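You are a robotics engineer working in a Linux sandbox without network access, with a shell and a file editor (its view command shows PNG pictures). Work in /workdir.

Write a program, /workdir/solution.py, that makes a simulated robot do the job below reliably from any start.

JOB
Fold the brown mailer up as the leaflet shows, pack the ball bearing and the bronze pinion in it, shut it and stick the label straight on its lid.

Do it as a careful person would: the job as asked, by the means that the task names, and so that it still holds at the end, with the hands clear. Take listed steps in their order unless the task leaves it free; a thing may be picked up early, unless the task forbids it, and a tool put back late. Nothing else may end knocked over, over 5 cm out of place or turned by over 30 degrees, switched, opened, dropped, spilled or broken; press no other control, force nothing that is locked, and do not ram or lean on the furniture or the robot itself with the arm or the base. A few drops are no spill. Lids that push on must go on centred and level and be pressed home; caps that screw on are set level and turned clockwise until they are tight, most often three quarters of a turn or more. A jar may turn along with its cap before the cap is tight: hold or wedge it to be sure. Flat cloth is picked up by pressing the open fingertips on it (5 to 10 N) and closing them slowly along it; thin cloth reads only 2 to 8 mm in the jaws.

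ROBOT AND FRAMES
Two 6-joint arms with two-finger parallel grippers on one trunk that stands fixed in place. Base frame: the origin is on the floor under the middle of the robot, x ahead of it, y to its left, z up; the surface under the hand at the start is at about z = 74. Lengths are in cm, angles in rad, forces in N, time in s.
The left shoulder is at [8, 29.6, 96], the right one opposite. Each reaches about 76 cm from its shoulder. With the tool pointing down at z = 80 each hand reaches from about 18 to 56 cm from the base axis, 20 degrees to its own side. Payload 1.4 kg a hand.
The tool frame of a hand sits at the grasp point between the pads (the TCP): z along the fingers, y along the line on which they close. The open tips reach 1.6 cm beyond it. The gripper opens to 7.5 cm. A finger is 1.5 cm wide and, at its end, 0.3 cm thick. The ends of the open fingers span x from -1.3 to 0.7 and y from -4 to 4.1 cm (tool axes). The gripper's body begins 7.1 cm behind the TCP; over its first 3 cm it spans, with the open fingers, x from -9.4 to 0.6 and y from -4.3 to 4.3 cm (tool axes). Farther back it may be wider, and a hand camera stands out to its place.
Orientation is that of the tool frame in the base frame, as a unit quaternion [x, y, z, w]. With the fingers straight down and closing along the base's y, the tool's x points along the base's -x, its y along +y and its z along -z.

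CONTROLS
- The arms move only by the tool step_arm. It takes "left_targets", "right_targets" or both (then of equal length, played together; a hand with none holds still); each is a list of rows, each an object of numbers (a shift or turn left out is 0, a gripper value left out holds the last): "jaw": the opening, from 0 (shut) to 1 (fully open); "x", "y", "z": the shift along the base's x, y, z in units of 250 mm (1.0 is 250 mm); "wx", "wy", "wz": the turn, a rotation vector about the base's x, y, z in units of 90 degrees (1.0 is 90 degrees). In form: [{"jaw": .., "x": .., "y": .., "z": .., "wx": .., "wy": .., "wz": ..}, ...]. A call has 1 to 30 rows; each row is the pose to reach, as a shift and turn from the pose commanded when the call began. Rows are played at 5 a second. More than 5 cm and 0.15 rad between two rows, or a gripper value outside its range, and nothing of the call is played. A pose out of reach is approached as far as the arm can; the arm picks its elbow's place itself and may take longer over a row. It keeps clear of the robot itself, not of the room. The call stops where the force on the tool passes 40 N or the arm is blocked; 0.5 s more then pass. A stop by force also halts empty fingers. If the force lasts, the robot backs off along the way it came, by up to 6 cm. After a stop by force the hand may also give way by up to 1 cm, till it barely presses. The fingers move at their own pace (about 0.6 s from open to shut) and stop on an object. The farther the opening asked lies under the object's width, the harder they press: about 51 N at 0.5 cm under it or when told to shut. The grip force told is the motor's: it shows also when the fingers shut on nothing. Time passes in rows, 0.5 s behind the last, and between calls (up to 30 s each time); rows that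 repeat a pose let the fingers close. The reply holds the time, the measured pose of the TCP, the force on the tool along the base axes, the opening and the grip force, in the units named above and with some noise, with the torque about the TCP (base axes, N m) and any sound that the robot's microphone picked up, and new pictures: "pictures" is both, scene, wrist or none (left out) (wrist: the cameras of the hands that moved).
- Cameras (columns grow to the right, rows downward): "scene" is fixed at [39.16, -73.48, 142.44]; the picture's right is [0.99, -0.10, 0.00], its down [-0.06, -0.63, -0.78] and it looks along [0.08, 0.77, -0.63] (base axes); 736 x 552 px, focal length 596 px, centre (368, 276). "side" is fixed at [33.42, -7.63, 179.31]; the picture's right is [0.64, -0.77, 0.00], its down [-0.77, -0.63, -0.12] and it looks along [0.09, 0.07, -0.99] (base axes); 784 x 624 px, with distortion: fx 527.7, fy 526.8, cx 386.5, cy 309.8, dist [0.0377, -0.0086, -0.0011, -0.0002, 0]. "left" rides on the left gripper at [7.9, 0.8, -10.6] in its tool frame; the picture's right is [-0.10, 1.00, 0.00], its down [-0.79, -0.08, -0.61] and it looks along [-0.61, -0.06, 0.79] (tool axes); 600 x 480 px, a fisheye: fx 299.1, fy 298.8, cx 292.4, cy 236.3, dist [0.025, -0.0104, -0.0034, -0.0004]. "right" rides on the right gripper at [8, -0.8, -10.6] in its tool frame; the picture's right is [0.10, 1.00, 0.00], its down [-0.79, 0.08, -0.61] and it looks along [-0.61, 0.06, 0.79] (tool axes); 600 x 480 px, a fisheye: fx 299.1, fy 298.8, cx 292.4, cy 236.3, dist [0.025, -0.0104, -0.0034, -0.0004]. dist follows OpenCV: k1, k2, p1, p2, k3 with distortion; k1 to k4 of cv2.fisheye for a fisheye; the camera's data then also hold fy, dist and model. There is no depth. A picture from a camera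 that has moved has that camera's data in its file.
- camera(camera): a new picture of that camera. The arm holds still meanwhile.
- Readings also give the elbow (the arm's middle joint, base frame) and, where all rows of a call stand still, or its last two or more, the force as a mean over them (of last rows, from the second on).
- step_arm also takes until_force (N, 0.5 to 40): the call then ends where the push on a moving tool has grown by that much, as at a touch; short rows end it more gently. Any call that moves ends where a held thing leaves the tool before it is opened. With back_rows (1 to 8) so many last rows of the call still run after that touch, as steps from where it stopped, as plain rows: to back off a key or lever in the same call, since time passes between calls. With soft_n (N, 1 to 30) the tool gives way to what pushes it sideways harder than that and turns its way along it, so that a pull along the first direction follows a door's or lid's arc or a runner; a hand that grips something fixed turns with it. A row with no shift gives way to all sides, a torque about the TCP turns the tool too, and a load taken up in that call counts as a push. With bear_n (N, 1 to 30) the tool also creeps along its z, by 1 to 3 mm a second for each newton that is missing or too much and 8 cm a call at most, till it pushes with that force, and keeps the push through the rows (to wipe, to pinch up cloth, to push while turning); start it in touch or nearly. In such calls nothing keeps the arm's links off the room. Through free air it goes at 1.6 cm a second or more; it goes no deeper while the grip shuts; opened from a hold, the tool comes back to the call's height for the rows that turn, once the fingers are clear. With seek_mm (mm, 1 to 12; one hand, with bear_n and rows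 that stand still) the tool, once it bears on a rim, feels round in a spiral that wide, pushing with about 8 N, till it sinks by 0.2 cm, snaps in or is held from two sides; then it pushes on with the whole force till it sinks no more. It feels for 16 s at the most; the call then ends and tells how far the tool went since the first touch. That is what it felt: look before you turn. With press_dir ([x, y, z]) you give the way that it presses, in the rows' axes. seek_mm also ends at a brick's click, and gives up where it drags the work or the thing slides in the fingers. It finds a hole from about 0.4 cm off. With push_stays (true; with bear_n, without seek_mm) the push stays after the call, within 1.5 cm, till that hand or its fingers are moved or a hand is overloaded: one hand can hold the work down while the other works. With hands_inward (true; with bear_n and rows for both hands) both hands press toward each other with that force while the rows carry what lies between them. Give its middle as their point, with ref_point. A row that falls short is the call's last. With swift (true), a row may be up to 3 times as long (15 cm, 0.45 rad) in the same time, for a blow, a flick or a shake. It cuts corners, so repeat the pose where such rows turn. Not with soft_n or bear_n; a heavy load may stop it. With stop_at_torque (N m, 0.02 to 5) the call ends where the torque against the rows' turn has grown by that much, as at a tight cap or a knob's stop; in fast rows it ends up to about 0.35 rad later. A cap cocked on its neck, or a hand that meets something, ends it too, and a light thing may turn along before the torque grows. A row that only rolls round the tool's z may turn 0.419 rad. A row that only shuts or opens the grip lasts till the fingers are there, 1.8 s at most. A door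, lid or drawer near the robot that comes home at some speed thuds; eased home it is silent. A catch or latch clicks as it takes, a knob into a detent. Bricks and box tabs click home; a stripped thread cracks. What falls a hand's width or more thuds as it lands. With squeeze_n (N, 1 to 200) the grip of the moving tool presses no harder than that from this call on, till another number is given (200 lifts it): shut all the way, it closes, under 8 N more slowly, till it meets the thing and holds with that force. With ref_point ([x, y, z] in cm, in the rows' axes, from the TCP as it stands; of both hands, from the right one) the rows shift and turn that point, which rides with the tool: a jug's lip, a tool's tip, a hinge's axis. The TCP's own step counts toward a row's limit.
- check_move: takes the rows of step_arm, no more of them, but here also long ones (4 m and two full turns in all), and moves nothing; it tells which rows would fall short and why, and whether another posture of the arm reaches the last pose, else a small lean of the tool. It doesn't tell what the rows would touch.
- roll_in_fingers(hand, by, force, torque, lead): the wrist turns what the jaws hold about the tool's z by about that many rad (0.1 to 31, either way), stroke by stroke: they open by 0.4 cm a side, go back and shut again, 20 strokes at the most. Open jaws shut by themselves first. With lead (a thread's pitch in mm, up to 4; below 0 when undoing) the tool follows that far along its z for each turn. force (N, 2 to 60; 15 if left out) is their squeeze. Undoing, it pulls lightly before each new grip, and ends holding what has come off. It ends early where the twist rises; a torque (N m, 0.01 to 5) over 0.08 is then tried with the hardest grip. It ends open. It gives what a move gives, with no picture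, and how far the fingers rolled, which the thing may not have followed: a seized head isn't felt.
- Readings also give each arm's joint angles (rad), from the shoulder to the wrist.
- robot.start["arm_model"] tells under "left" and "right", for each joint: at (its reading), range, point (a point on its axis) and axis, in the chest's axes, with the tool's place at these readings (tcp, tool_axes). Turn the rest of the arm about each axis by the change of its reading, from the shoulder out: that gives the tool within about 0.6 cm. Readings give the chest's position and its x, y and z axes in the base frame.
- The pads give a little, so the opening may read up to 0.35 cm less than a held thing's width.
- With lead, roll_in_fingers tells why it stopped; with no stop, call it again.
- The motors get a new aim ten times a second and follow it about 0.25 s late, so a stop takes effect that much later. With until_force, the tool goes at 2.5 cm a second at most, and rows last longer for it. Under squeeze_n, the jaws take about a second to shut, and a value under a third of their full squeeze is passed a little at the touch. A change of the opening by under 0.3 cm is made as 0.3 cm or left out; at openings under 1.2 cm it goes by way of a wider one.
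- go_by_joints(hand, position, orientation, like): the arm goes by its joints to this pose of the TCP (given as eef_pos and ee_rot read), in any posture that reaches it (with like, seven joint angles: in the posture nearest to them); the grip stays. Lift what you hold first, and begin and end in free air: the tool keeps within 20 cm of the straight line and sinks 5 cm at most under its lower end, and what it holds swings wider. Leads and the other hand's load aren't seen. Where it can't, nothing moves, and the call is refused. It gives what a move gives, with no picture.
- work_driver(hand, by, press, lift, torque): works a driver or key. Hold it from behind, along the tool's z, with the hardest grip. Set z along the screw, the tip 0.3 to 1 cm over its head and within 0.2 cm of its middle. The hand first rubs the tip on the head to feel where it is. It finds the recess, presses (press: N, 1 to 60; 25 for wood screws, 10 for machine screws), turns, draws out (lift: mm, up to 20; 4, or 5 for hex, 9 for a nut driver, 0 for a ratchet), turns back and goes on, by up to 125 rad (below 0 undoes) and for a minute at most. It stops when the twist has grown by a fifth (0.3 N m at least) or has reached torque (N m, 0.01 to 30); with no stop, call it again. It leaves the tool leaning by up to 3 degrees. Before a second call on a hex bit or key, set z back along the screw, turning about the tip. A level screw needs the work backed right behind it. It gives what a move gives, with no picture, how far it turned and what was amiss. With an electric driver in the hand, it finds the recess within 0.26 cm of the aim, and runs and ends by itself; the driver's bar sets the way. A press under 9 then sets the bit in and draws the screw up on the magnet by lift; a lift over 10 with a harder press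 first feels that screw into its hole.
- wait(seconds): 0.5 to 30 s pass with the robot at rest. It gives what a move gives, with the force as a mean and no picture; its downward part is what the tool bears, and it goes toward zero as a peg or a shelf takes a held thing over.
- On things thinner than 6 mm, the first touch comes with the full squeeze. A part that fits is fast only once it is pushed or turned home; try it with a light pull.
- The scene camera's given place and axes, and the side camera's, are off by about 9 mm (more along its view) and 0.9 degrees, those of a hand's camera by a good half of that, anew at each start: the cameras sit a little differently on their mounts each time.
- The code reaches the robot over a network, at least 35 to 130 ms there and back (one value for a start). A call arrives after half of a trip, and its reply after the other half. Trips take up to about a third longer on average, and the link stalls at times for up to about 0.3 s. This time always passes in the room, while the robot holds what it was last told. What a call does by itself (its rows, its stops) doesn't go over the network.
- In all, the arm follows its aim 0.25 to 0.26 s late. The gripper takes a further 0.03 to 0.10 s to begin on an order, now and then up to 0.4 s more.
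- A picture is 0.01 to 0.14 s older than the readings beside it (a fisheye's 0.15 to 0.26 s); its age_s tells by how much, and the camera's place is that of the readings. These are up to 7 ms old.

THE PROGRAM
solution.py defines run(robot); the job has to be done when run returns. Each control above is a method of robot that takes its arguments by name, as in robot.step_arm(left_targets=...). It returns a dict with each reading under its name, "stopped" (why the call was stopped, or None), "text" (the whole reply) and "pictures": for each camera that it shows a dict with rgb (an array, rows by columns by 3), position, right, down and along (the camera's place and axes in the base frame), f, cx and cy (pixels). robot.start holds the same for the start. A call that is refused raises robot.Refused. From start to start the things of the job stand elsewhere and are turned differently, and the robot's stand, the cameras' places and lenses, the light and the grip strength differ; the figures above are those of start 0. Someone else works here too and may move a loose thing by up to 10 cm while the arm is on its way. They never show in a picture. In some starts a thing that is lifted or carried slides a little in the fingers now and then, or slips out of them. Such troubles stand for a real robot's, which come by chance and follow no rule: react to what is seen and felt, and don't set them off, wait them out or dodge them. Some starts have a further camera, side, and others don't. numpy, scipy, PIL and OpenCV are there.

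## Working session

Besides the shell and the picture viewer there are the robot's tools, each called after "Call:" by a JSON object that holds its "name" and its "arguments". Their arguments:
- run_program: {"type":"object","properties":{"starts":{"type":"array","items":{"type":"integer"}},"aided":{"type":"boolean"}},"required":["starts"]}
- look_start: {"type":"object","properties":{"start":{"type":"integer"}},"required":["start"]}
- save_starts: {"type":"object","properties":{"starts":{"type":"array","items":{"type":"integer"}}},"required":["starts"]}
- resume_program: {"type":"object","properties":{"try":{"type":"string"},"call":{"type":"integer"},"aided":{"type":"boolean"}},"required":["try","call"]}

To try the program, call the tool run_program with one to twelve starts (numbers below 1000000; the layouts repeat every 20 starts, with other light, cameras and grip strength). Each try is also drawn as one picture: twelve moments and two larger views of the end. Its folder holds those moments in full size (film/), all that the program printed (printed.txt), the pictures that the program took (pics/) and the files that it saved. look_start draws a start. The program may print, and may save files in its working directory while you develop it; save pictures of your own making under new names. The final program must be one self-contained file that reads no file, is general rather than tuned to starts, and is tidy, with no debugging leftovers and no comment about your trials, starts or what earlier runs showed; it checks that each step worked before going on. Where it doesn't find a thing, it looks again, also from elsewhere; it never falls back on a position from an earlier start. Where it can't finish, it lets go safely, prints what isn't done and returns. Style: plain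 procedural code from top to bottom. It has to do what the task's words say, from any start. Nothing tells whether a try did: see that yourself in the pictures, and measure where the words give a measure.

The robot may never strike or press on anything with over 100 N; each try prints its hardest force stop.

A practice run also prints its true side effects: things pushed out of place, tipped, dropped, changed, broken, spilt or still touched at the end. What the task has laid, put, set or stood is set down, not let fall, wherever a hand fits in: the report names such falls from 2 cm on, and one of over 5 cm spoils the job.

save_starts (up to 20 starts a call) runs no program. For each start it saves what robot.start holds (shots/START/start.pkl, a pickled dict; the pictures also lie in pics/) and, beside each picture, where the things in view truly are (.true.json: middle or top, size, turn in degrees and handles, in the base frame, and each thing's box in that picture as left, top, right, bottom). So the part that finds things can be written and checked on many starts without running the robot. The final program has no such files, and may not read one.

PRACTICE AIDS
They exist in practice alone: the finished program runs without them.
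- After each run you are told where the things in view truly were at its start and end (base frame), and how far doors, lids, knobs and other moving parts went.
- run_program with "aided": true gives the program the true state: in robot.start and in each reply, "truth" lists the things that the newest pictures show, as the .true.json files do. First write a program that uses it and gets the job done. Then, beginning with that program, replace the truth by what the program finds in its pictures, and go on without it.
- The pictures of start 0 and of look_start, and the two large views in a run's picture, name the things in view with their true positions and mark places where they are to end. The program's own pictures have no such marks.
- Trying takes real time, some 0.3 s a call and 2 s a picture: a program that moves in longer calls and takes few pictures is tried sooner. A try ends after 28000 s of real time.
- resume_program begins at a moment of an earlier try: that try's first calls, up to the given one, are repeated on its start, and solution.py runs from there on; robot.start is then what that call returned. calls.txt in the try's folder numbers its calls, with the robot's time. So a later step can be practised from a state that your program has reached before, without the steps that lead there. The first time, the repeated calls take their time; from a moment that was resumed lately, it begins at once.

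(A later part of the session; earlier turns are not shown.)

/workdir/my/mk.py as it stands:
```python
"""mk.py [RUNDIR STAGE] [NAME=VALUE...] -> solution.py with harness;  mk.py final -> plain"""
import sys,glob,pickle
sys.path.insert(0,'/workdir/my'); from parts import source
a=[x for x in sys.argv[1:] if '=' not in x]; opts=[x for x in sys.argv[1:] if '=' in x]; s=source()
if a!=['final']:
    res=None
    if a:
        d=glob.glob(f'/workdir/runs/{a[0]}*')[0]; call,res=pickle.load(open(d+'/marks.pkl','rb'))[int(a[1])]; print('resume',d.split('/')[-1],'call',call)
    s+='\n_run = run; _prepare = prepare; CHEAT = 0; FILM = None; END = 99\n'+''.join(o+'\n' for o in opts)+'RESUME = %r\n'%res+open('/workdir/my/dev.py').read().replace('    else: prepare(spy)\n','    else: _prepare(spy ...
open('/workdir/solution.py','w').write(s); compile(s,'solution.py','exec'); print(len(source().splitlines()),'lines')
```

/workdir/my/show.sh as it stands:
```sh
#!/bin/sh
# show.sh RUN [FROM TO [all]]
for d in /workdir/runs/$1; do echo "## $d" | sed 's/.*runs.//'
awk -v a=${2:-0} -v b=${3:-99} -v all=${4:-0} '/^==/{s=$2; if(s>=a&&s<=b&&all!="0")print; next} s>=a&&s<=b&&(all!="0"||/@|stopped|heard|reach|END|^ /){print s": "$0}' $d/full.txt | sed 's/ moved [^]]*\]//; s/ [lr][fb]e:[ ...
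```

Call:
{"name": "run_program", "arguments": {"starts": [7,11,13,16], "aided": true}}

```text
start 7: the program ran to its end; ended at 706 s after 444 calls; force stops 0; side effects: none; picture: runs/064_start7/film.png
truly, at the start (base frame, cm): brown mailer middle [44.5, 2.5, 74.1], turned -85.0 degrees; ball bearing middle [45.0, 35.5, 76.0], turned -90.0 degrees; brown mailer inside top [44.9, 2.6, 74.3], turned -85.0 degrees; bronze pinion middle [55.0, 35.5, 76.0], turned -90.0 degrees; label middle [50.0, -26.7, 81.5], turned -120.0 degrees; brown mailer right front ear middle [36.8, -9.8, 74.1], turned to -0.0 degrees (shut 90.0, open 0.0); brown mailer front wall middle [35.6, 1.7, 74.1], turned to 0.0 degrees (shut 90.0, open 0.0); brown mailer right outer wall middle [45.7, -9.8, 74.1], turned to -0.0 degrees (shut 90.0, open 0.0); brown mailer left front ear middle [34.6, 13.3, 74.1], turned to -0.0 degrees (shut 90.0, open 0.0); brown mailer right wall top middle [46.0, -13.2, 74.1], turned to 0.0 degrees (shut 90.0, open 0.0); brown mailer left inner wall middle [42.7, 21.6, 74.1], turned to 0.0 degrees (shut 90.0, open 0.0); brown mailer left wall top middle [43.0, 18.3, 74.1], turned to 0.0 degrees (shut 90.0, open 0.0); brown mailer right inner wall middle [46.3, -16.5, 74.1], turned to 0.0 degrees (shut 90.0, open 0.0); brown mailer left outer wall middle [43.3, 14.9, 74.1], turned to -0.0 degrees (shut 90.0, open 0.0); brown mailer right back ear middle [54.4, -8.2, 74.1], turned to 0.0 degrees (shut 90.0, open 0.0); parts board middle [50.0, 35.5, 74.6], turned -90.0 degrees
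truly, at the end (base frame, cm): label middle [42.1, 0.9, 80.2], turned -92.0 degrees; brown mailer right wall top middle [42.4, -6.0, 80.3], turned to 88.8 degrees (shut 90.0, open 0.0); brown mailer right outer wall middle [42.4, -6.3, 77.2], turned to 89.5 degrees (shut 90.0, open 0.0); brown mailer right inner wall middle [42.4, -5.6, 77.3], turned to 90.5 degrees (shut 90.0, open 0.0); brown mailer right lid wing middle [42.4, -4.9, 77.8], turned to 95.8 degrees (shut 90.0, open 0.0); brown mailer lid middle [42.7, 3.1, 80.0], turned to 91.1 degrees (shut 90.0, open 0.0); brown mailer left wall top middle [42.9, 12.1, 80.2], turned to 93.7 degrees (shut 90.0, open 0.0); brown mailer front wall middle [36.7, 3.2, 77.2], turned to 89.2 degrees (shut 90.0, open 0.0); brown mailer tuck flap middle [37.0, 3.2, 77.1], turned to 88.5 degrees (shut 90.0, open 0.0); parts board middle [50.0, 35.5, 74.6], turned -90.0 degrees; brown mailer left outer wall middle [42.9, 12.4, 77.2], turned to 89.6 degrees (shut 90.0, open 0.0); brown mailer left inner wall middle [42.9, 11.7, 77.2], turned to 85.6 degrees (shut 90.0, open 0.0); brown mailer left lid wing middle [42.9, 11.0, 77.8], turned to 95.8 degrees (shut 90.0, open 0.0); label feeder middle [53.9, -28.9, 77.7], turned -120.0 degrees; brown mailer back wall middle [48.5, 2.9, 77.2], turned to 91.2 degrees (shut 90.0, open 0.0)
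truly, parts that move: brown mailer right front ear turns from 90 (shut) to 0 (open) degrees: -0 at the start, -78.4 to 165.4 on the way, 89.5 at the end; brown mailer front wall turns from 90 (shut) to 0 (open) degrees: 0 at the start, 0 to 161.3 on the way, 89.2 at the end; brown mailer right outer wall turns from 90 (shut) to 0 (open) degrees: -0 at the start, -0.1 to 90.1 on the way, 89.5 at the end; brown mailer left front ear turns from 90 (shut) to 0 (open) degrees: -0 at the start, -78.4 to 162.8 on the way, 89.5 at the end; brown mailer right wall top turns from 90 (shut) to 0 (open) degrees: 0 at the start, -0.2 to 98.6 on the way, 88.8 at the end; brown mailer left inner wall turns from 90 (shut) to 0 (open) degrees: 0 at the start, 0 to 111 on the way, 85.6 at the end; brown mailer left wall top turns from 90 (shut) to 0 (open) degrees: 0 at the start, 0 to 97.7 on the way, 93.7 at the end; brown mailer right inner wall turns from 90 (shut) to 0 (open) degrees: 0 at the start, 0 to 110.8 on the way, 90.5 at the end
Could not hold the ears: the back wall does not stand upright.

start 11: the program ran to its end; ended at 461 s after 279 calls; force stops 1, the hardest at 40 N; side effects: none; picture: runs/064_start11/film.png
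truly, at the start (base frame, cm): brown mailer middle [45.1, 0.6, 74.1], turned -75.0 degrees; ball bearing middle [45.1, 33.4, 76.0], turned -85.0 degrees; brown mailer inside top [45.5, 0.7, 74.3], turned -75.0 degrees; bronze pinion middle [55.0, 34.2, 76.0], turned -85.0 degrees; label middle [46.7, -30.0, 81.5], turned -78.0 degrees; brown mailer front wall middle [36.5, -1.7, 74.1], turned to 0.0 degrees (shut 90.0, open 0.0); brown mailer right front ear middle [39.6, -12.9, 74.1], turned to -0.0 degrees (shut 90.0, open 0.0); brown mailer right outer wall middle [48.4, -11.4, 74.1], turned to -0.0 degrees (shut 90.0, open 0.0); brown mailer left front ear middle [33.6, 9.5, 74.1], turned to -0.0 degrees (shut 90.0, open 0.0); brown mailer right wall top middle [49.2, -14.6, 74.1], turned to 0.0 degrees (shut 90.0, open 0.0); brown mailer right inner wall middle [50.1, -17.9, 74.1], turned to 0.0 degrees (shut 90.0, open 0.0); brown mailer left outer wall middle [41.9, 12.6, 74.1], turned to -0.0 degrees (shut 90.0, open 0.0); brown mailer back wall middle [53.8, 2.9, 74.1], turned to -0.0 degrees (shut 90.0, open 0.0); brown mailer right back ear middle [56.7, -8.3, 74.1], turned to 0.0 degrees (shut 90.0, open 0.0); brown mailer left wall top middle [41.0, 15.8, 74.1], turned to 0.0 degrees (shut 90.0, open 0.0); label feeder middle [51.1, -29.0, 77.7], turned -78.0 degrees
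truly, at the end (base frame, cm): brown mailer middle [38.9, 3.1, 74.1], turned -94.0 degrees; ball bearing middle [45.1, 33.4, 76.0], turned -85.0 degrees; brown mailer inside top [39.3, 3.1, 74.3], turned -94.0 degrees; bronze pinion middle [55.0, 34.2, 76.0], turned -85.0 degrees; label middle [46.7, -30.0, 81.5], turned -78.0 degrees; brown mailer right lid wing middle [45.1, -7.8, 86.0], turned to 0.1 degrees (shut 90.0, open 0.0); brown mailer left lid wing middle [46.5, 13.1, 86.0], turned to 0.0 degrees (shut 90.0, open 0.0); brown mailer right inner wall middle [37.6, -16.0, 74.2], turned to 0.3 degrees (shut 90.0, open 0.0); brown mailer left inner wall middle [40.1, 22.2, 74.3], turned to 0.0 degrees (shut 90.0, open 0.0); brown mailer left front ear middle [35.2, 14.4, 77.2], turned to 39.1 degrees (shut 90.0, open 0.0); label feeder middle [51.1, -29.0, 77.7], turned -78.0 degrees; brown mailer left wall top middle [39.9, 18.9, 74.2], turned to 0.1 degrees (shut 90.0, open 0.0); brown mailer right wall top middle [37.8, -12.6, 74.2], turned to -0.2 degrees (shut 90.0, open 0.0); parts board middle [50.0, 33.8, 74.6], turned -85.0 degrees; brown mailer left outer wall middle [39.7, 15.5, 74.2], turned to 0.6 degrees (shut 90.0, open 0.0); brown mailer right front ear middle [34.8, -5.8, 77.2], turned to 86.4 degrees (shut 90.0, open 0.0)
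truly, parts that move: brown mailer front wall turns from 90 (shut) to 0 (open) degrees: 0 at the start, 0 to 161.6 on the way, 86.5 at the end; brown mailer right front ear turns from 90 (shut) to 0 (open) degrees: -0 at the start, -78.9 to 164.1 on the way, 86.4 at the end; brown mailer right outer wall turns from 90 (shut) to 0 (open) degrees: -0 at the start, -0.2 to 2.2 on the way, 0.1 at the end; brown mailer left front ear turns from 90 (shut) to 0 (open) degrees: -0 at the start, -78.9 to 163.7 on the way, 39.1 at the end; brown mailer right wall top turns from 90 (shut) to 0 (open) degrees: 0 at the start, -0.3 to 0 on the way, -0.2 at the end; brown mailer right inner wall turns from 90 (shut) to 0 (open) degrees: 0 at the start, 0 to 0.3 on the way, 0.3 at the end; brown mailer left outer wall turns from 90 (shut) to 0 (open) degrees: -0 at the start, -1 to 2.1 on the way, 0.6 at the end; brown mailer back wall turns from 90 (shut) to 0 (open) degrees: -0 at the start, -0 to 149.7 on the way, 84.7 at the end
Could not hold the ears: the back wall does not stand upright.
Could not fold the left wall: the tabs do not click.
Not done: fold the left wall, hold the left wall, fold the right wall, pack the ball bearing, pack the bronze pinion, crease the wings, fold the wings, fold the tuck flap, shut the lid, peel the label, stick the label on

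start 13: the program ran to its end; ended at 724 s after 445 calls; force stops 0; side effects: none; picture: runs/064_start13/film.png
truly, at the start (base frame, cm): brown mailer middle [42.6, 0.7, 74.1], turned -76.0 degrees; ball bearing middle [45.3, 34.1, 76.0], turned -91.0 degrees; brown mailer inside top [43.0, 0.8, 74.3], turned -76.0 degrees; bronze pinion middle [55.3, 34.0, 76.0], turned -91.0 degrees; label middle [43.4, -33.5, 81.5], turned -83.0 degrees; brown mailer right front ear middle [36.9, -12.7, 74.1], turned to -0.0 degrees (shut 90.0, open 0.0); brown mailer front wall middle [34.0, -1.5, 74.1], turned to 0.0 degrees (shut 90.0, open 0.0); brown mailer right outer wall middle [45.7, -11.3, 74.1], turned to -0.0 degrees (shut 90.0, open 0.0); brown mailer right wall top middle [46.5, -14.6, 74.1], turned to 0.0 degrees (shut 90.0, open 0.0); brown mailer right inner wall middle [47.3, -17.8, 74.1], turned to 0.0 degrees (shut 90.0, open 0.0); brown mailer left front ear middle [31.2, 9.8, 74.1], turned to -0.0 degrees (shut 90.0, open 0.0); brown mailer right back ear middle [54.0, -8.4, 74.1], turned to 0.0 degrees (shut 90.0, open 0.0); brown mailer back wall middle [51.3, 2.9, 74.1], turned to -0.0 degrees (shut 90.0, open 0.0); brown mailer left outer wall middle [39.6, 12.7, 74.1], turned to -0.0 degrees (shut 90.0, open 0.0); label feeder middle [47.8, -32.9, 77.7], turned -83.0 degrees; brown mailer left wall top middle [38.7, 16.0, 74.1], turned to 0.0 degrees (shut 90.0, open 0.0)
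truly, at the end (base frame, cm): brown mailer middle [43.3, 0.1, 74.1], turned -76.0 degrees; brown mailer inside top [43.7, 0.2, 74.3], turned -76.0 degrees; label middle [43.4, -2.1, 80.2], turned -76.0 degrees; brown mailer right wall top middle [45.4, -8.7, 80.3], turned to 89.2 degrees (shut 90.0, open 0.0); brown mailer right front ear middle [42.2, -9.4, 77.1], turned to 89.5 degrees (shut 90.0, open 0.0); brown mailer right outer wall middle [45.5, -9.0, 77.2], turned to 89.5 degrees (shut 90.0, open 0.0); brown mailer right inner wall middle [45.3, -8.3, 77.3], turned to 90.1 degrees (shut 90.0, open 0.0); label feeder middle [47.9, -32.9, 77.7], turned -83.0 degrees; brown mailer right lid wing middle [45.2, -7.6, 77.8], turned to 96.0 degrees (shut 90.0, open 0.0); brown mailer lid middle [43.3, 0.1, 80.0], turned to 91.1 degrees (shut 90.0, open 0.0); brown mailer front wall middle [37.5, -1.3, 77.2], turned to 89.2 degrees (shut 90.0, open 0.0); brown mailer tuck flap middle [37.8, -1.2, 77.1], turned to 88.5 degrees (shut 90.0, open 0.0); parts board middle [50.3, 34.0, 74.6], turned -90.0 degrees; brown mailer left wall top middle [41.2, 8.9, 80.3], turned to 89.3 degrees (shut 90.0, open 0.0); brown mailer back wall middle [49.0, 1.5, 77.2], turned to 91.2 degrees (shut 90.0, open 0.0); brown mailer left outer wall middle [41.1, 9.2, 77.2], turned to 89.5 degrees (shut 90.0, open 0.0)
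truly, parts that move: brown mailer right front ear turns from 90 (shut) to 0 (open) degrees: -0 at the start, -78 to 164 on the way, 89.5 at the end; brown mailer front wall turns from 90 (shut) to 0 (open) degrees: 0 at the start, 0 to 161.2 on the way, 89.2 at the end; brown mailer right outer wall turns from 90 (shut) to 0 (open) degrees: -0 at the start, -0.3 to 90.4 on the way, 89.5 at the end; brown mailer right wall top turns from 90 (shut) to 0 (open) degrees: 0 at the start, -0.3 to 99.2 on the way, 89.2 at the end; brown mailer right inner wall turns from 90 (shut) to 0 (open) degrees: 0 at the start, 0 to 108.3 on the way, 90.1 at the end; brown mailer left front ear turns from 90 (shut) to 0 (open) degrees: -0 at the start, -78 to 162.5 on the way, 89.5 at the end; brown mailer right back ear turns from 90 (shut) to 0 (open) degrees: 0 at the start, -33.6 to 168.8 on the way, 89.5 at the end; brown mailer back wall turns from 90 (shut) to 0 (open) degrees: -0 at the start, -0 to 150.9 on the way, 91.2 at the end
Could not hold the ears: the back wall does not stand upright.

start 16: the program ran to its end; ended at 424 s after 247 calls; force stops 1, the hardest at 40 N; side effects: none; picture: runs/064_start16/film.png
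truly, at the start (base frame, cm): brown mailer middle [42.6, 3.3, 74.1], turned -94.0 degrees; ball bearing middle [45.0, 33.8, 76.0], turned -92.0 degrees; brown mailer inside top [43.0, 3.3, 74.3], turned -94.0 degrees; bronze pinion middle [55.0, 33.5, 76.0], turned -92.0 degrees; label middle [47.9, -30.0, 81.5], turned -58.0 degrees; brown mailer right front ear middle [33.0, -7.7, 74.1], turned to -0.0 degrees (shut 90.0, open 0.0); brown mailer front wall middle [33.7, 3.9, 74.1], turned to 0.0 degrees (shut 90.0, open 0.0); brown mailer right outer wall middle [41.8, -9.1, 74.1], turned to -0.0 degrees (shut 90.0, open 0.0); brown mailer right wall top middle [41.6, -12.4, 74.1], turned to 0.0 degrees (shut 90.0, open 0.0); brown mailer right inner wall middle [41.3, -15.8, 74.1], turned to 0.0 degrees (shut 90.0, open 0.0); brown mailer left front ear middle [34.6, 15.5, 74.1], turned to -0.0 degrees (shut 90.0, open 0.0); brown mailer right back ear middle [50.6, -8.9, 74.1], turned to 0.0 degrees (shut 90.0, open 0.0); brown mailer back wall middle [51.6, 2.7, 74.1], turned to -0.0 degrees (shut 90.0, open 0.0); brown mailer left outer wall middle [43.4, 15.7, 74.1], turned to -0.0 degrees (shut 90.0, open 0.0); brown mailer left wall top middle [43.7, 19.1, 74.1], turned to 0.0 degrees (shut 90.0, open 0.0); label feeder middle [51.8, -27.6, 77.7], turned -58.0 degrees
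truly, at the end (base frame, cm): brown mailer middle [36.8, 3.9, 74.1], turned -92.0 degrees; ball bearing middle [45.0, 33.8, 76.0], turned -92.0 degrees; brown mailer inside top [37.2, 3.9, 74.3], turned -92.0 degrees; bronze pinion middle [55.0, 33.5, 76.0], turned -92.0 degrees; label middle [47.9, -30.0, 81.5], turned -58.0 degrees; brown mailer left lid wing middle [46.3, 14.1, 85.6], turned to 0.0 degrees (shut 90.0, open 0.0); brown mailer right inner wall middle [36.2, -15.2, 74.2], turned to 0.3 degrees (shut 90.0, open 0.0); brown mailer right lid wing middle [45.6, -6.8, 85.6], turned to 0.1 degrees (shut 90.0, open 0.0); brown mailer left inner wall middle [37.5, 23.1, 74.2], turned to -0.0 degrees (shut 90.0, open 0.0); label feeder middle [51.8, -27.6, 77.7], turned -58.0 degrees; brown mailer left wall top middle [37.4, 19.7, 74.2], turned to -0.0 degrees (shut 90.0, open 0.0); brown mailer left back ear middle [41.3, 12.9, 77.7], turned to 87.4 degrees (shut 90.0, open 0.0); brown mailer left front ear middle [32.7, 13.2, 77.8], turned to 87.1 degrees (shut 90.0, open 0.0); brown mailer right wall top middle [36.3, -11.8, 74.2], turned to -0.1 degrees (shut 90.0, open 0.0); brown mailer tuck flap middle [48.2, 3.6, 93.7], turned to 0.0 degrees (shut 90.0, open 0.0); brown mailer left outer wall middle [37.3, 16.3, 74.2], turned to 0.1 degrees (shut 90.0, open 0.0)
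truly, parts that move: brown mailer right front ear turns from 90 (shut) to 0 (open) degrees: -0 at the start, -76.8 to 163.2 on the way, 87 at the end; brown mailer front wall turns from 90 (shut) to 0 (open) degrees: 0 at the start, 0 to 160.9 on the way, 70 at the end; brown mailer right outer wall turns from 90 (shut) to 0 (open) degrees: -0 at the start, -0.2 to 2.4 on the way, 0 at the end; brown mailer right wall top turns from 90 (shut) to 0 (open) degrees: 0 at the start, -0.2 to 0 on the way, -0.1 at the end; brown mailer right inner wall turns from 90 (shut) to 0 (open) degrees: 0 at the start, 0 to 0.3 on the way, 0.3 at the end; brown mailer left front ear turns from 90 (shut) to 0 (open) degrees: -0 at the start, -76.8 to 164 on the way, 87.1 at the end; brown mailer right back ear turns from 90 (shut) to 0 (open) degrees: 0 at the start, -27.3 to 165.1 on the way, 85.3 at the end; brown mailer back wall turns from 90 (shut) to 0 (open) degrees: -0 at the start, -0 to 149 on the way, 74 at the end
Could not hold the ears: the back wall does not stand upright.
Could not hold the ears: the front wall is not in the jaws.
Could not hold the ears: the front wall is not in the jaws.
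Could not hold the ears: the front wall is not in the jaws.
Not done: hold the ears, fold the left wall, hold the left wall, fold the right wall, pack the ball bearing, pack the bronze pinion, crease the wings, fold the wings, fold the tuck flap, shut the lid, peel the label, stick the label on
```

```bash
cd /workdir/my && sh show.sh '064_start7' 0 20; sh show.sh '064_start16' 4 20
```

```text
064_start7
1: @108 box [43.5 2.9 5.9] n614 ERR [-0. 0. -0.] [43.5 2.9 5.9] t0 | 
1: @116 box [36.1 3.8 2. ] n502 ERR [-0. -0.1 0. ] [36.1 3.9 1.9] t0 | 
1: @126 box [36. 3.8 2. ] n463 ERR [-0.2 -0.1 0.1] [36.1 3.9 1.9] t0 BA=15 | 
1: gains BA[-223 -162 -101 -42]
2: @138 box [36.1 3.8 1.8] n421 ERR [-0.2 -0.1 -0.1] [36.3 3.9 1.9] t16 rfe=-39 FR=89 lfe=-39 | BA:-0/16
2: gains FR[-123 -117 -117 -116]
3: @151 box [36.1 3.8 2.2] n619 ERR [-0. -0.1 -0.8] [36.1 3.9 2.9] t0 rbe=-17 lbe=-17 BA=86 | 
3: gains BA[-1446 -1309 -1029 -646]
4: @170 box [36.1 3.7 1.2] n550 ERR [-0.1 -0.1 -0.7] [36.1 3.8 1.9] t0 lfe=86 lbe=87 BA=73 | 
4: gains lbe[-65 -33 -3 0] lfe[-34 -20 -5 -3]
5: @189 box [36.1 3.8 2.2] n530 ERR [-0. -0.1 -0.7] [36.1 3.9 2.9] t0 rfe=88 rbe=86 BA=70 | 
5: gains rbe[-63 -35 -6 -2] rfe[-49 -31 -4 -1]
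6: @205 box [36.2 3.8 2.5] n451 ERR [-0.1 -0.1 -0.5] [36.2 3.9 2.9] t0 FR=87 BA=75 | BA:76/75
6: FAILED RuntimeError('the back wall does not stand upright')
6: @213 box [36.2 3.8 2.4] n680 ERR [-0. -0.1 -0.5] [36.2 3.9 2.9] t0 | BA:76/75
6: @229 box [36.1 3.7 2. ] n498 ERR [-0. -0.1 -0.9] [36.1 3.8 2.9] t0 rbe=89 BA=86 | BA:86/86
7: @243 box [36.8 3.1 0.8] n367 ERR [-0.1 -0.2 -0.1] [36.8 3.3 0.9] t0 rfe=91 lfe=90 liw=111 lwt=69 low=90 rbe=91 lbe=90 | lwt:75/69 liw:105/111
7: 259 l F[-2 0 29] w1.46 g0 heard: click, click
7: @265 box [36.9 3.2 -0.1] n356 ERR [-0. -0.2 -0. ] [36.9 3.3 -0.1] t0 liw=88 lwt=91 | 
7: @271 box [37. 3.3 0.1] n592 ERR [-0. -0.1 -0.8] [37. 3.4 0.9] t0 rfe=88 rbe=86 | 
8: @278 box [37. 3.4 0.1] n472 ERR [-0. -0.2 0.1] [37. 3.6 -0.1] t0 | 
9: @292 box [37.5 10.8 0.6] n340 ERR [-0.1 -0.3 -0.3] [37.5 11.1 0.9] t0 row=90 rwt=69 riw=111 rbe=90 | rwt:76/69 riw:105/111
9: 297 r F[-1 -1 22] w0.92 g8 heard: click, click
9: @304 box [37.5 10.6 0.7] n279 ERR [-0. -0.2 -0.2] [37.5 10.8 0.9] t0 FR=89 rwt=90 riw=89 BA=89 | 
9: @314 box [40.7 3.4 -0.4] n640 ERR [ 0. -0. -0.3] [40.7 3.4 -0.1] t0 | 
10: @316 ball b None s0.04 true [44. 35.9 76. ]
10: @318 ball b [43.6 35.9 76. ] s0.95 true [44. 35.9 76. ]
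10: @322 box [40.7 3.5 -0.3] n602 ERR [-0. 0.1 -0.3] [40.7 3.4 -0.1] t0 | 
10: @324 ball b [43.6 35.7 76. ] s0.85 true [44. 35.9 76. ]
10: @336 ball b [41.9 6.1 76. ] s0.78 true [42.7 6.5 75.1]
10: @340 box [40.7 3.4 -0.6] n547 ERR [-0. -0.1 -0.6] [40.7 3.5 -0.1] t0 | 
11: @342 bronze None s0.11 true [54. 35.9 76. ]
11: @344 bronze [53.6 36. 76. ] s0.91 true [54. 35.9 76. ]
11: @348 box [40.7 3.5 -0.7] n577 ERR [-0. 0. -0.6] [40.7 3.5 -0.1] t0 | 
11: @350 bronze [53.6 36. 76. ] s0.86 true [54. 35.9 76. ]
11: @362 bronze [38.4 2. 76. ] s0.59 true [39. 2.2 75.1]
11: @366 box [40.7 3.4 -0.6] n546 ERR [-0. -0.1 -0.6] [40.7 3.5 -0.1] t0 | 
12: @375 box [41.1 3.4 -0.5] n484 ERR [-0. -0.1 -0.4] [41.1 3.4 -0.1] t0 lw=41 rw=40 | 
12: gains lw[-53 -49 -33 -14] rw[-53 -49 -33 -14]
13: 378 l F[0 2 3] w0.53 g51 r F[ 0 -2 1] w0.53 g51 stopped: stopped in row 6 (left hand): the held thing left the tool; the commanded pose is now the measured one
13: @385 box [41.3 3.4 -0.3] n561 ERR [ 0.1 -0. -0.2] [41.2 3.4 -0.1] t0 lw=96 rw=96 | 
13: gains lw[-14 -8 -4 0] rw[-16 -12 -8 -3]
14: @395 box [41.2 3.5 -0.2] n580 ERR [-0. -0.1 -0.2] [41.2 3.6 -0.1] t0 liw=86 lwt=94 LI=-6 TU=72 | lwt:89/94 LI:-7/-6
14: gains TU[-87 -35 -18 -5]
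15: @407 box [41.7 3.4 -1.1] n664 ERR [ 0. -0.1 -0.1] [41.7 3.5 -1.1] t0 BA=91 LI=91 TU=88 | LI:90/91
15: gains LI[-266 -135 -113 -81]
16: @410 label [ 49.2 -26.2 81.5 -28.9] s0.87 true [ 49. -26.3 81.5 -29.1] tilt 0
16: @412 label [ 49.3 -26.2 81.5 -28.9] s0.85 true [ 49. -26.3 81.5 -29.1] tilt 0
17: @421 box [41.8 3.5 -1. ] n391 ERR [ 0. -0. 0.] [41.7 3.5 -1.1] t0 | 
17: @421 held [ 2.7 -0.2 0.4] s1.38 tip [39.1 1.5 85.6] az -1.1 true [41.3 1.3 84.3 -0.1] tilt 33
17: @443 box [41.7 3.4 -1.1] n475 ERR [-0. -0.1 -0.1] [41.7 3.5 -1.1] t0 | 
17: @443 label [41.3 1.3 80.2 -2.2] s0.82 true [41.1 1.3 80.2 -1.1] tilt 2 inbox [-0.4 -2.1 6.2] -1.1
17: END [41.7 3.5 -1.1] t0 
064_start16
4: @170 box [36.5 4. -2.3] n519 ERR [-0. -0. -0.5] [36.5 4. -1.8] t0 lfe=87 BA=68 lbe=88 | 
4: gains lbe[-63 -37 -7 -1] lfe[-39 -20 -2 -1]
5: @189 box [36.4 4.1 -1.2] n507 ERR [-0. -0. -0.5] [36.4 4.1 -0.8] t0 rfe=87 rbe=85 | 
5: gains rbe[-83 -46 -8 -2] rfe[-37 -21 -1 -1]
6: 196 r F[0 0 0] w2.23 g0 stopped: stopped in row 2 (right hand): the force on the tool passed its limit at 40 N (the readings are from after the stop); the commanded po
6: @206 box [36.8 3.7 -3.3] n414 ERR [-0.1 0. -0.5] [36.9 3.7 -2.8] t0 rbe=89 BA=74 | BA:74/74
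6: FAILED RuntimeError('the back wall does not stand upright')
6: @214 box [36.8 3.8 -2.9] n665 ERR [ 0. -0. -0.1] [36.7 3.8 -2.8] t0 rbe=85 | BA:75/74
6: FAILED RuntimeError('the front wall is not in the jaws')
6: @225 box [36.5 3.9 -2.3] n640 ERR [-0. -0.1 -0.5] [36.5 3.9 -1.8] t0 FR=73 | BA:75/74
6: FAILED RuntimeError('the front wall is not in the jaws')
6: @236 box [36.5 3.9 -2.1] n640 ERR [ 0. -0. -0.4] [36.4 3.9 -1.8] t0 | BA:75/74
6: FAILED RuntimeError('the front wall is not in the jaws')
6: @247 box [36.4 3.9 -2. ] n650 ERR [ 0.1 -0. -0.2] [36.3 3.9 -1.8] t0 FR=70 | BA:75/74
6: END [36.3 3.9 -1.8] t0 
```

```bash
cd /workdir/my && sh show.sh '064_start11' 5 20;  sh show.sh '064_start13' 5 20
```

```text
064_start11
5: @197 box [38. 4.1 0.3] n569 ERR [-0.1 -0. 0.1] [38. 4.1 0.2] t0 FR=87 rfe=87 rbe=87 | 
5: gains rbe[-86 -48 -7 -2] rfe[-52 -19 -1 -1]
6: @213 box [37.8 4.1 -1.1] n533 ERR [-0.1 0. -0.3] [37.9 4.1 -0.8] t0 BA=74 | BA:75/74
6: FAILED RuntimeError('the back wall does not stand upright')
6: @221 box [37.9 4.1 -1.3] n755 ERR [-0.1 -0.1 -0.5] [38. 4.2 -0.8] t0 | BA:75/74
6: 228 r F[0 0 3] w2.28 g0 stopped: stopped in row 1 (right hand): the force on the tool passed its limit at 40 N (the readings are from after the stop); the commanded po
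6: @238 box [38.4 4. -3.8] n502 ERR [-0.1 0. 0.1] [38.5 4. -3.8] t0 BA=85 | BA:86/85
7: 247 l F[-1 2 1] w2.98 g0 left hand out of reach, approached as far as the arm can: row 1 (row 1: the arm would meet the other arm; short by 1.0 cm and 0.017 rad)
7: @253 box [38.7 3.4 -0.4] n434 ERR [-0.1 0. 0.4] [38.8 3.4 -0.8] t1 lfe=33 | low:98/1 lwt:75/-0 liw:105/-0
7: FAILED RuntimeError('the tabs do not click')
7: @279 box [39.5 3.2 -3.8] n605 ERR [-0.1 -0.1 0.1] [39.6 3.2 -3.8] t0 lfe=39 | low:78/1 lwt:74/0 liw:106/0
7: END [39.6 3.2 -3.8] t0 
064_start13
5: @189 box [36.5 4.1 2.1] n656 ERR [-0.1 -0. -0.1] [36.6 4.1 2.2] t0 rfe=88 rbe=87 BA=70 | 
5: gains rbe[-63 -34 -5 -1] rfe[-38 -33 -5 -1]
6: @205 box [36.3 4.1 2.3] n482 ERR [-0.1 -0. 0. ] [36.4 4.1 2.2] t0 BA=76 | BA:77/76
6: FAILED RuntimeError('the back wall does not stand upright')
6: @213 box [36.4 4.1 2.3] n731 ERR [-0. -0.1 0. ] [36.4 4.1 2.2] t0 | BA:77/76
6: @229 box [36.2 4. 2.1] n459 ERR [-0.1 -0.1 -0.2] [36.3 4.1 2.2] t0 FR=87 rbe=89 BA=84 | BA:85/84
7: @243 box [37.6 3. 0.4] n342 ERR [-0.2 -0.1 -0.8] [37.7 3. 1.2] t1 rfe=92 lfe=90 rbe=92 low=90 lwt=70 liw=110 | lwt:75/70 liw:105/110
7: 247 l F[-3 1 15] w0.94 g6 heard: click, click
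7: @255 box [37.6 3.1 -0.3] n312 ERR [-0.1 0. -0.5] [37.7 3.1 0.2] t1 lwt=87 liw=93 | 
7: @261 box [37.7 3.2 -0.1] n673 ERR [-0. -0.1 -0.4] [37.7 3.2 0.2] t0 rfe=88 rbe=87 | 
8: @268 box [37.7 3.2 -0.2] n524 ERR [-0. -0.1 -0.4] [37.7 3.3 0.2] t0 BA=88 | liw:89/94
9: @282 box [38.3 11. 0.4] n365 ERR [-0.2 -0.1 -0.8] [38.5 11. 1.2] t0 row=90 rwt=72 riw=108 rbe=90 | liw:89/94 rwt:77/72
9: 284 r F[-2 0 8] w1.44 g0 heard: click, click
9: @294 box [38.3 10.8 0.6] n326 ERR [-0.2 -0.1 -0.6] [38.5 10.9 1.2] t0 FR=89 rwt=91 riw=88 | liw:89/94
9: @304 box [40.9 3.5 -0.3] n761 ERR [-0. 0. -0.6] [40.9 3.4 0.2] t0 | lwt:90/85 liw:89/94
10: @306 ball b None s0.02 true [45. 34.9 76. ]
10: @308 ball b [44.5 35. 76. ] s0.95 true [45. 34.9 76. ]
10: @312 box [40.8 3.5 -0.3] n721 ERR [-0.1 0.1 -0.5] [40.9 3.4 0.2] t0 | lwt:90/85 liw:89/94
10: @314 ball b [44.4 34.9 76. ] s0.87 true [45. 34.9 76. ]
10: @326 ball b [41.6 6.2 76. ] s0.83 true [42.4 6.4 75.1]
10: @330 box [40.8 3.5 -0.3] n596 ERR [-0.1 0. -0.6] [40.9 3.4 0.2] t0 | lwt:89/85 liw:89/94
11: @332 bronze None s0.13 true [55. 34.8 76. ]
11: @334 bronze [54.5 35. 76. ] s0.94 true [55. 34.8 76. ]
11: @338 box [40.8 3.5 -0.3] n724 ERR [-0.1 0.1 -0.5] [40.9 3.4 0.2] t0 | lwt:90/85 liw:89/94
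11: @340 bronze [54.5 35. 76. ] s0.87 true [55. 34.8 76. ]
11: @352 bronze [38.3 2. 76. ] s0.69 true [38.9 1.9 75.1]
11: @356 box [40.8 3.5 -0.4] n593 ERR [-0.1 0. -0.6] [40.9 3.4 0.2] t0 | liw:89/94
12: @365 box [41.3 3.5 1.1] n570 ERR [-0.1 0. -0.1] [41.4 3.4 1.2] t0 BA=90 lw=41 rw=44 | liw:89/94
12: gains lw[-64 -50 -31 -13] rw[-41 -43 -36 -19]
13: 368 l F[0 1 1] w0.6 g5 r F[-1 -2 0] w0.53 g59 stopped: stopped in row 6 (right hand): the held thing left the tool; the commanded pose is now the measured one
13: @375 box [41.5 3.5 0.4] n728 ERR [-0. 0. -0.8] [41.5 3.4 1.2] t0 lw=96 rw=96 | liw:89/94
13: gains lw[-15 -10 -5 -1] rw[-16 -11 -8 -3]
14: @385 box [41.4 3.5 0.4] n669 ERR [-0.1 -0. 0.2] [41.5 3.5 0.2] t0 lwt=90 liw=90 LI=-6 TU=72 | LI:-6/-6
14: gains TU[-70 -31 -16 -5]
15: @397 box [41.9 3.5 -0.1] n795 ERR [-0.1 0. -0.4] [42. 3.4 0.2] t0 LI=91 TU=88 | LI:91/91
15: gains LI[-268 -121 -100 -73]
16: @400 label [ 43.6 -32.6 81.5 7.5] s0.95 true [ 43.1 -32.7 81.5 8.2] tilt 0
16: @408 box [43.1 1.1 14.9] n724 ERR [ 0. 0. -0.4] [43. 1. 15.2] t0 | 
16: @411 label [ 43.6 -32.6 81.5 7.5] s0.95 true [ 43.1 -32.7 81.5 8.2] tilt 0
16: @413 label [ 43.6 -32.6 81.5 7.5] s0.87 true [ 43.1 -32.7 81.5 8.2] tilt 0
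17: @422 box [43.1 1. 14.7] n475 ERR [ 0.1 -0. -0.5] [43. 1. 15.2] t0 | 
17: @422 held [ 2.6 -0.2 -1.5] s1.51 tip [41.2 -1.6 85.5] az 14.9 true [43.3 -1.3 84.2 14.2] tilt 32
17: @444 box [43.1 1. 14.6] n503 ERR [ 0. 0. -0.6] [43. 0.9 15.2] t0 | 
17: @444 label [43.3 -1.3 80.2 14.2] s0.84 true [43.1 -1.3 80.2 15.2] tilt 2 inbox [-0.3 -2.3 6.2] -0.4
17: END [43. 0.9 15.2] t0 
```

```bash
cd /workdir/my && sh show.sh '064_start7' 6 6 all; sh show.sh '064_start16' 6 6 all | head -30; grep -n -A18 'def hold_ears' bak063/p3.py; python3 mk.py 064_start7 6 'FILM=(6,6,2,"both")' END=7
```

```text
064_start7
== 6 hold the ears @ 189
6: 190 l F[0 0 2] w4.62 g0
6: 191 l F[0 0 2] w0.22 g51
6: 192 l F[-1 -1 13] w0.22 g51
6: 193 r F[-3 0 1] w3.81 g0
6: 194 r F[-1 -1 0] w0.25 g27
6: 195 r F[-3 -1 14] w0.25 g27
6: 196 r F[ 0 -1 5] w2.21 g0
6: 197 r F[-2 -1 -1] w2.24 g0
6: 198 r F[-2 -1 2] w0.22 g50
6: 199 l F[-3 2 6] w0.22 g51
6: 200 l F[-1 1 0] w3.72 g0
6: 201 l F[-1 0 -2] w3.72 g0
6: @205 box [36.2 3.8 2.5] n451 ERR [-0.1 -0.1 -0.5] [36.2 3.9 2.9] t0 FR=87 BA=75 | BA:76/75
6: FAILED RuntimeError('the back wall does not stand upright')
6: 206 l F[-1 -1 -2] w4.82 g0
6: 207 l F[-3 0 -2] w7.31 g0
6: 208 r F[-1 -2 1] w1.32 g0
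6: 209 r F[-2 0 -2] w7.5 g0
6: @213 box [36.2 3.8 2.4] n680 ERR [-0. -0.1 -0.5] [36.2 3.9 2.9] t0 | BA:76/75
== 6 hold the ears @ 213
6: 214 l F[ 0 -1 2] w4.54 g0
6: 215 l F[0 0 2] w0.22 g51
6: 216 l F[-1 0 13] w0.22 g51
6: 217 r F[-2 -2 2] w3.7 g0
6: 218 r F[-1 -1 0] w0.25 g13
6: 219 r F[-2 -1 11] w0.28 g14
6: 220 r F[1 0 5] w2.27 g0
6: 221 r F[-1 -2 0] w2.27 g0
6: 222 r F[-1 0 2] w0.22 g51
6: 223 l F[-2 2 3] w0.22 g51
6: 224 l F[0 0 0] w3.7 g0
6: 225 l F[-1 0 -1] w3.7 g0
6: @229 box [36.1 3.7 2. ] n498 ERR [-0. -0.1 -0.9] [36.1 3.8 2.9] t0 rbe=89 BA=86 | BA:86/86
064_start16
== 6 hold the ears @ 189
6: 190 l F[0 1 3] w4.6 g0
6: 191 l F[0 0 2] w0.21 g60
6: 192 l F[ 0 -3 14] w0.21 g60
6: 193 r F[-2 -3 1] w3.82 g0
6: 194 r F[-2 -1 0] w0.23 g32
6: 195 r F[-2 -2 13] w0.23 g32
6: 196 r F[0 0 0] w2.23 g0 stopped: stopped in row 2 (right hand): the force on the tool passed its limit at 40 N (the readings are from after the stop); the commanded po
6: 197 r F[2 1 2] w2.23 g0
6: 198 r F[-1 -2 0] w2.23 g0
6: 199 r F[-1 -1 3] w0.21 g60
6: 200 l F[-3 2 -2] w0.21 g60
6: 201 l F[ 0 0 -1] w3.73 g1
6: 202 l F[-1 0 -2] w3.7 g0
6: @206 box [36.8 3.7 -3.3] n414 ERR [-0.1 0. -0.5] [36.9 3.7 -2.8] t0 rbe=89 BA=74 | BA:74/74
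6: FAILED RuntimeError('the back wall does not stand upright')
6: 207 l F[-3 1 -1] w4.83 g0
6: 208 l F[-3 0 -1] w7.5 g0
6: 209 r F[-2 -1 2] w1.31 g0
6: 210 r F[-3 0 -2] w7.5 g0
6: @214 box [36.8 3.8 -2.9] n665 ERR [ 0. -0. -0.1] [36.7 3.8 -2.8] t0 rbe=85 | BA:75/74
== 6 hold the ears @ 214
6: 215 l F[ 0 -1 3] w4.51 g0
6: 216 l F[0 0 0] w0.0 g40
6: 217 l F[ 2 -1 0] w0.0 g41
6: FAILED RuntimeError('the front wall is not in the jaws')
6: 218 l F[-2 0 1] w1.08 g0
6: 219 l F[-1 0 -1] w7.47 g0
6: 220 r F[-1 1 0] w7.5 g0
205:def hold_ears():
206-    """The right hand pulls the back wall upright by its ear and then grips both ears together."""
207-    R = aimed(0, 40)
208-    move([spot(-1, (0, 10, 10), R, 0.5), spot(-1, (3.6, 9.2, 4), R, 0.5)])
209-    move(spot(-1, (3.6, 9.2, 4), R), hold=5, squeeze_n=12)
210-    move([spot(-1, (2.6, 9, 3), R, force=(-0.7, 0, -1)), spot(-1, (1.8, 9, 1.8), R, force=(-1, 0, -5))],
211-         step=0.5, hold=1)
212-    move(spot(-1, (1.8, 9, 1.8), R, 0.3, force=(-1, 0, -5)), hold=3)
213-    move(spot(-1, EARS, EAR_GRIP, 0.3))
214-    move(spot(-1, EARS, EAR_GRIP), hold=5, squeeze_n=200)
215-    require(0.08 < reading(-1, 'width') < 0.8, 'the ears are not in the jaws')
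216-    release_front(1)
217-    locate({'back': 85})
218-
219-
220-def roll_wall(k, held, grip):
221-    """Raises a side wall and rolls it over the ears, while the other hand holds the far side."""
222-    def leaning(lean):
223-        return rx(-lean) @ WALL_GRIP
resume 064_start7 call 189
1317 lines
```

Call:
{"name": "resume_program", "arguments": {"try": "064_start7", "call": 189, "aided": true}}

```text
start 7: the program ran to its end; ended at 491 s after 143 calls; force stops 0; side effects: rp box right front ear is still touched; rp box right back ear is still touched; picture: runs/065_start7/film.png
truly, at the start (base frame, cm): brown mailer middle [44.5, 2.5, 74.1], turned -85.0 degrees; ball bearing middle [45.0, 35.5, 76.0], turned -90.0 degrees; brown mailer inside top [44.9, 2.6, 74.3], turned -85.0 degrees; bronze pinion middle [55.0, 35.5, 76.0], turned -90.0 degrees; label middle [50.0, -26.7, 81.5], turned -120.0 degrees; brown mailer right front ear middle [36.8, -9.8, 74.1], turned to -0.0 degrees (shut 90.0, open 0.0); brown mailer front wall middle [35.6, 1.7, 74.1], turned to 0.0 degrees (shut 90.0, open 0.0); brown mailer right outer wall middle [45.7, -9.8, 74.1], turned to -0.0 degrees (shut 90.0, open 0.0); brown mailer left front ear middle [34.6, 13.3, 74.1], turned to -0.0 degrees (shut 90.0, open 0.0); brown mailer right wall top middle [46.0, -13.2, 74.1], turned to 0.0 degrees (shut 90.0, open 0.0); brown mailer left inner wall middle [42.7, 21.6, 74.1], turned to 0.0 degrees (shut 90.0, open 0.0); brown mailer left wall top middle [43.0, 18.3, 74.1], turned to 0.0 degrees (shut 90.0, open 0.0); brown mailer right inner wall middle [46.3, -16.5, 74.1], turned to 0.0 degrees (shut 90.0, open 0.0); brown mailer left outer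 wall middle [43.3, 14.9, 74.1], turned to -0.0 degrees (shut 90.0, open 0.0); brown mailer right back ear middle [54.4, -8.2, 74.1], turned to 0.0 degrees (shut 90.0, open 0.0); parts board middle [50.0, 35.5, 74.6], turned -90.0 degrees
truly, at the end (base frame, cm): brown mailer middle [36.8, 3.3, 74.2], turned -90.0 degrees; ball bearing middle [45.0, 35.5, 76.0], turned -90.0 degrees; brown mailer inside top [37.2, 3.3, 74.3], turned -90.0 degrees; bronze pinion middle [55.0, 35.5, 76.0], turned -90.0 degrees; label middle [50.0, -26.7, 81.5], turned -120.0 degrees; brown mailer right back ear middle [40.3, -5.7, 77.2], turned to 89.3 degrees (shut 90.0, open 0.0); brown mailer right front ear middle [33.4, -5.7, 77.2], turned to 89.2 degrees (shut 90.0, open 0.0); brown mailer right outer wall middle [36.9, -9.1, 74.2], turned to 0.2 degrees (shut 90.0, open 0.0); brown mailer right wall top middle [36.9, -12.5, 74.2], turned to -0.2 degrees (shut 90.0, open 0.0); brown mailer right inner wall middle [36.9, -15.8, 74.2], turned to 0.2 degrees (shut 90.0, open 0.0); brown mailer back wall middle [42.9, 3.3, 77.2], turned to 86.3 degrees (shut 90.0, open 0.0); brown mailer front wall middle [30.8, 3.3, 77.2], turned to 87.2 degrees (shut 90.0, open 0.0); brown mailer right lid wing middle [43.6, -7.2, 86.1], turned to 0.1 degrees (shut 90.0, open 0.0); brown mailer left lid wing middle [43.5, 13.8, 86.1], turned to 0.0 degrees (shut 90.0, open 0.0); brown mailer lid middle [43.6, 3.3, 86.0], turned to -0.6 degrees (shut 90.0, open 0.0); brown mailer left front ear middle [33.4, 12.4, 77.3], turned to 86.2 degrees (shut 90.0, open 0.0)
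truly, parts that move: brown mailer right front ear turns from 90 (shut) to 0 (open) degrees: -0 at the start, -78.4 to 165.4 on the way, 89.2 at the end; brown mailer front wall turns from 90 (shut) to 0 (open) degrees: 0 at the start, 0 to 161.3 on the way, 87.2 at the end; brown mailer right outer wall turns from 90 (shut) to 0 (open) degrees: -0 at the start, -0.1 to 2.2 on the way, 0.2 at the end; brown mailer left front ear turns from 90 (shut) to 0 (open) degrees: -0 at the start, -78.4 to 162.8 on the way, 86.2 at the end; brown mailer right wall top turns from 90 (shut) to 0 (open) degrees: 0 at the start, -0.2 to 0 on the way, -0.2 at the end; brown mailer left inner wall turns from 90 (shut) to 0 (open) degrees: 0 at the start, 0 to 0 on the way, -0 at the end; brown mailer left wall top turns from 90 (shut) to 0 (open) degrees: 0 at the start, 0 to 0 on the way, 0 at the end; brown mailer right inner wall turns from 90 (shut) to 0 (open) degrees: 0 at the start, 0 to 0.3 on the way, 0.2 at the end
Could not hold the ears: the back wall does not stand upright.
Could not hold the ears: the back wall does not stand upright.
```

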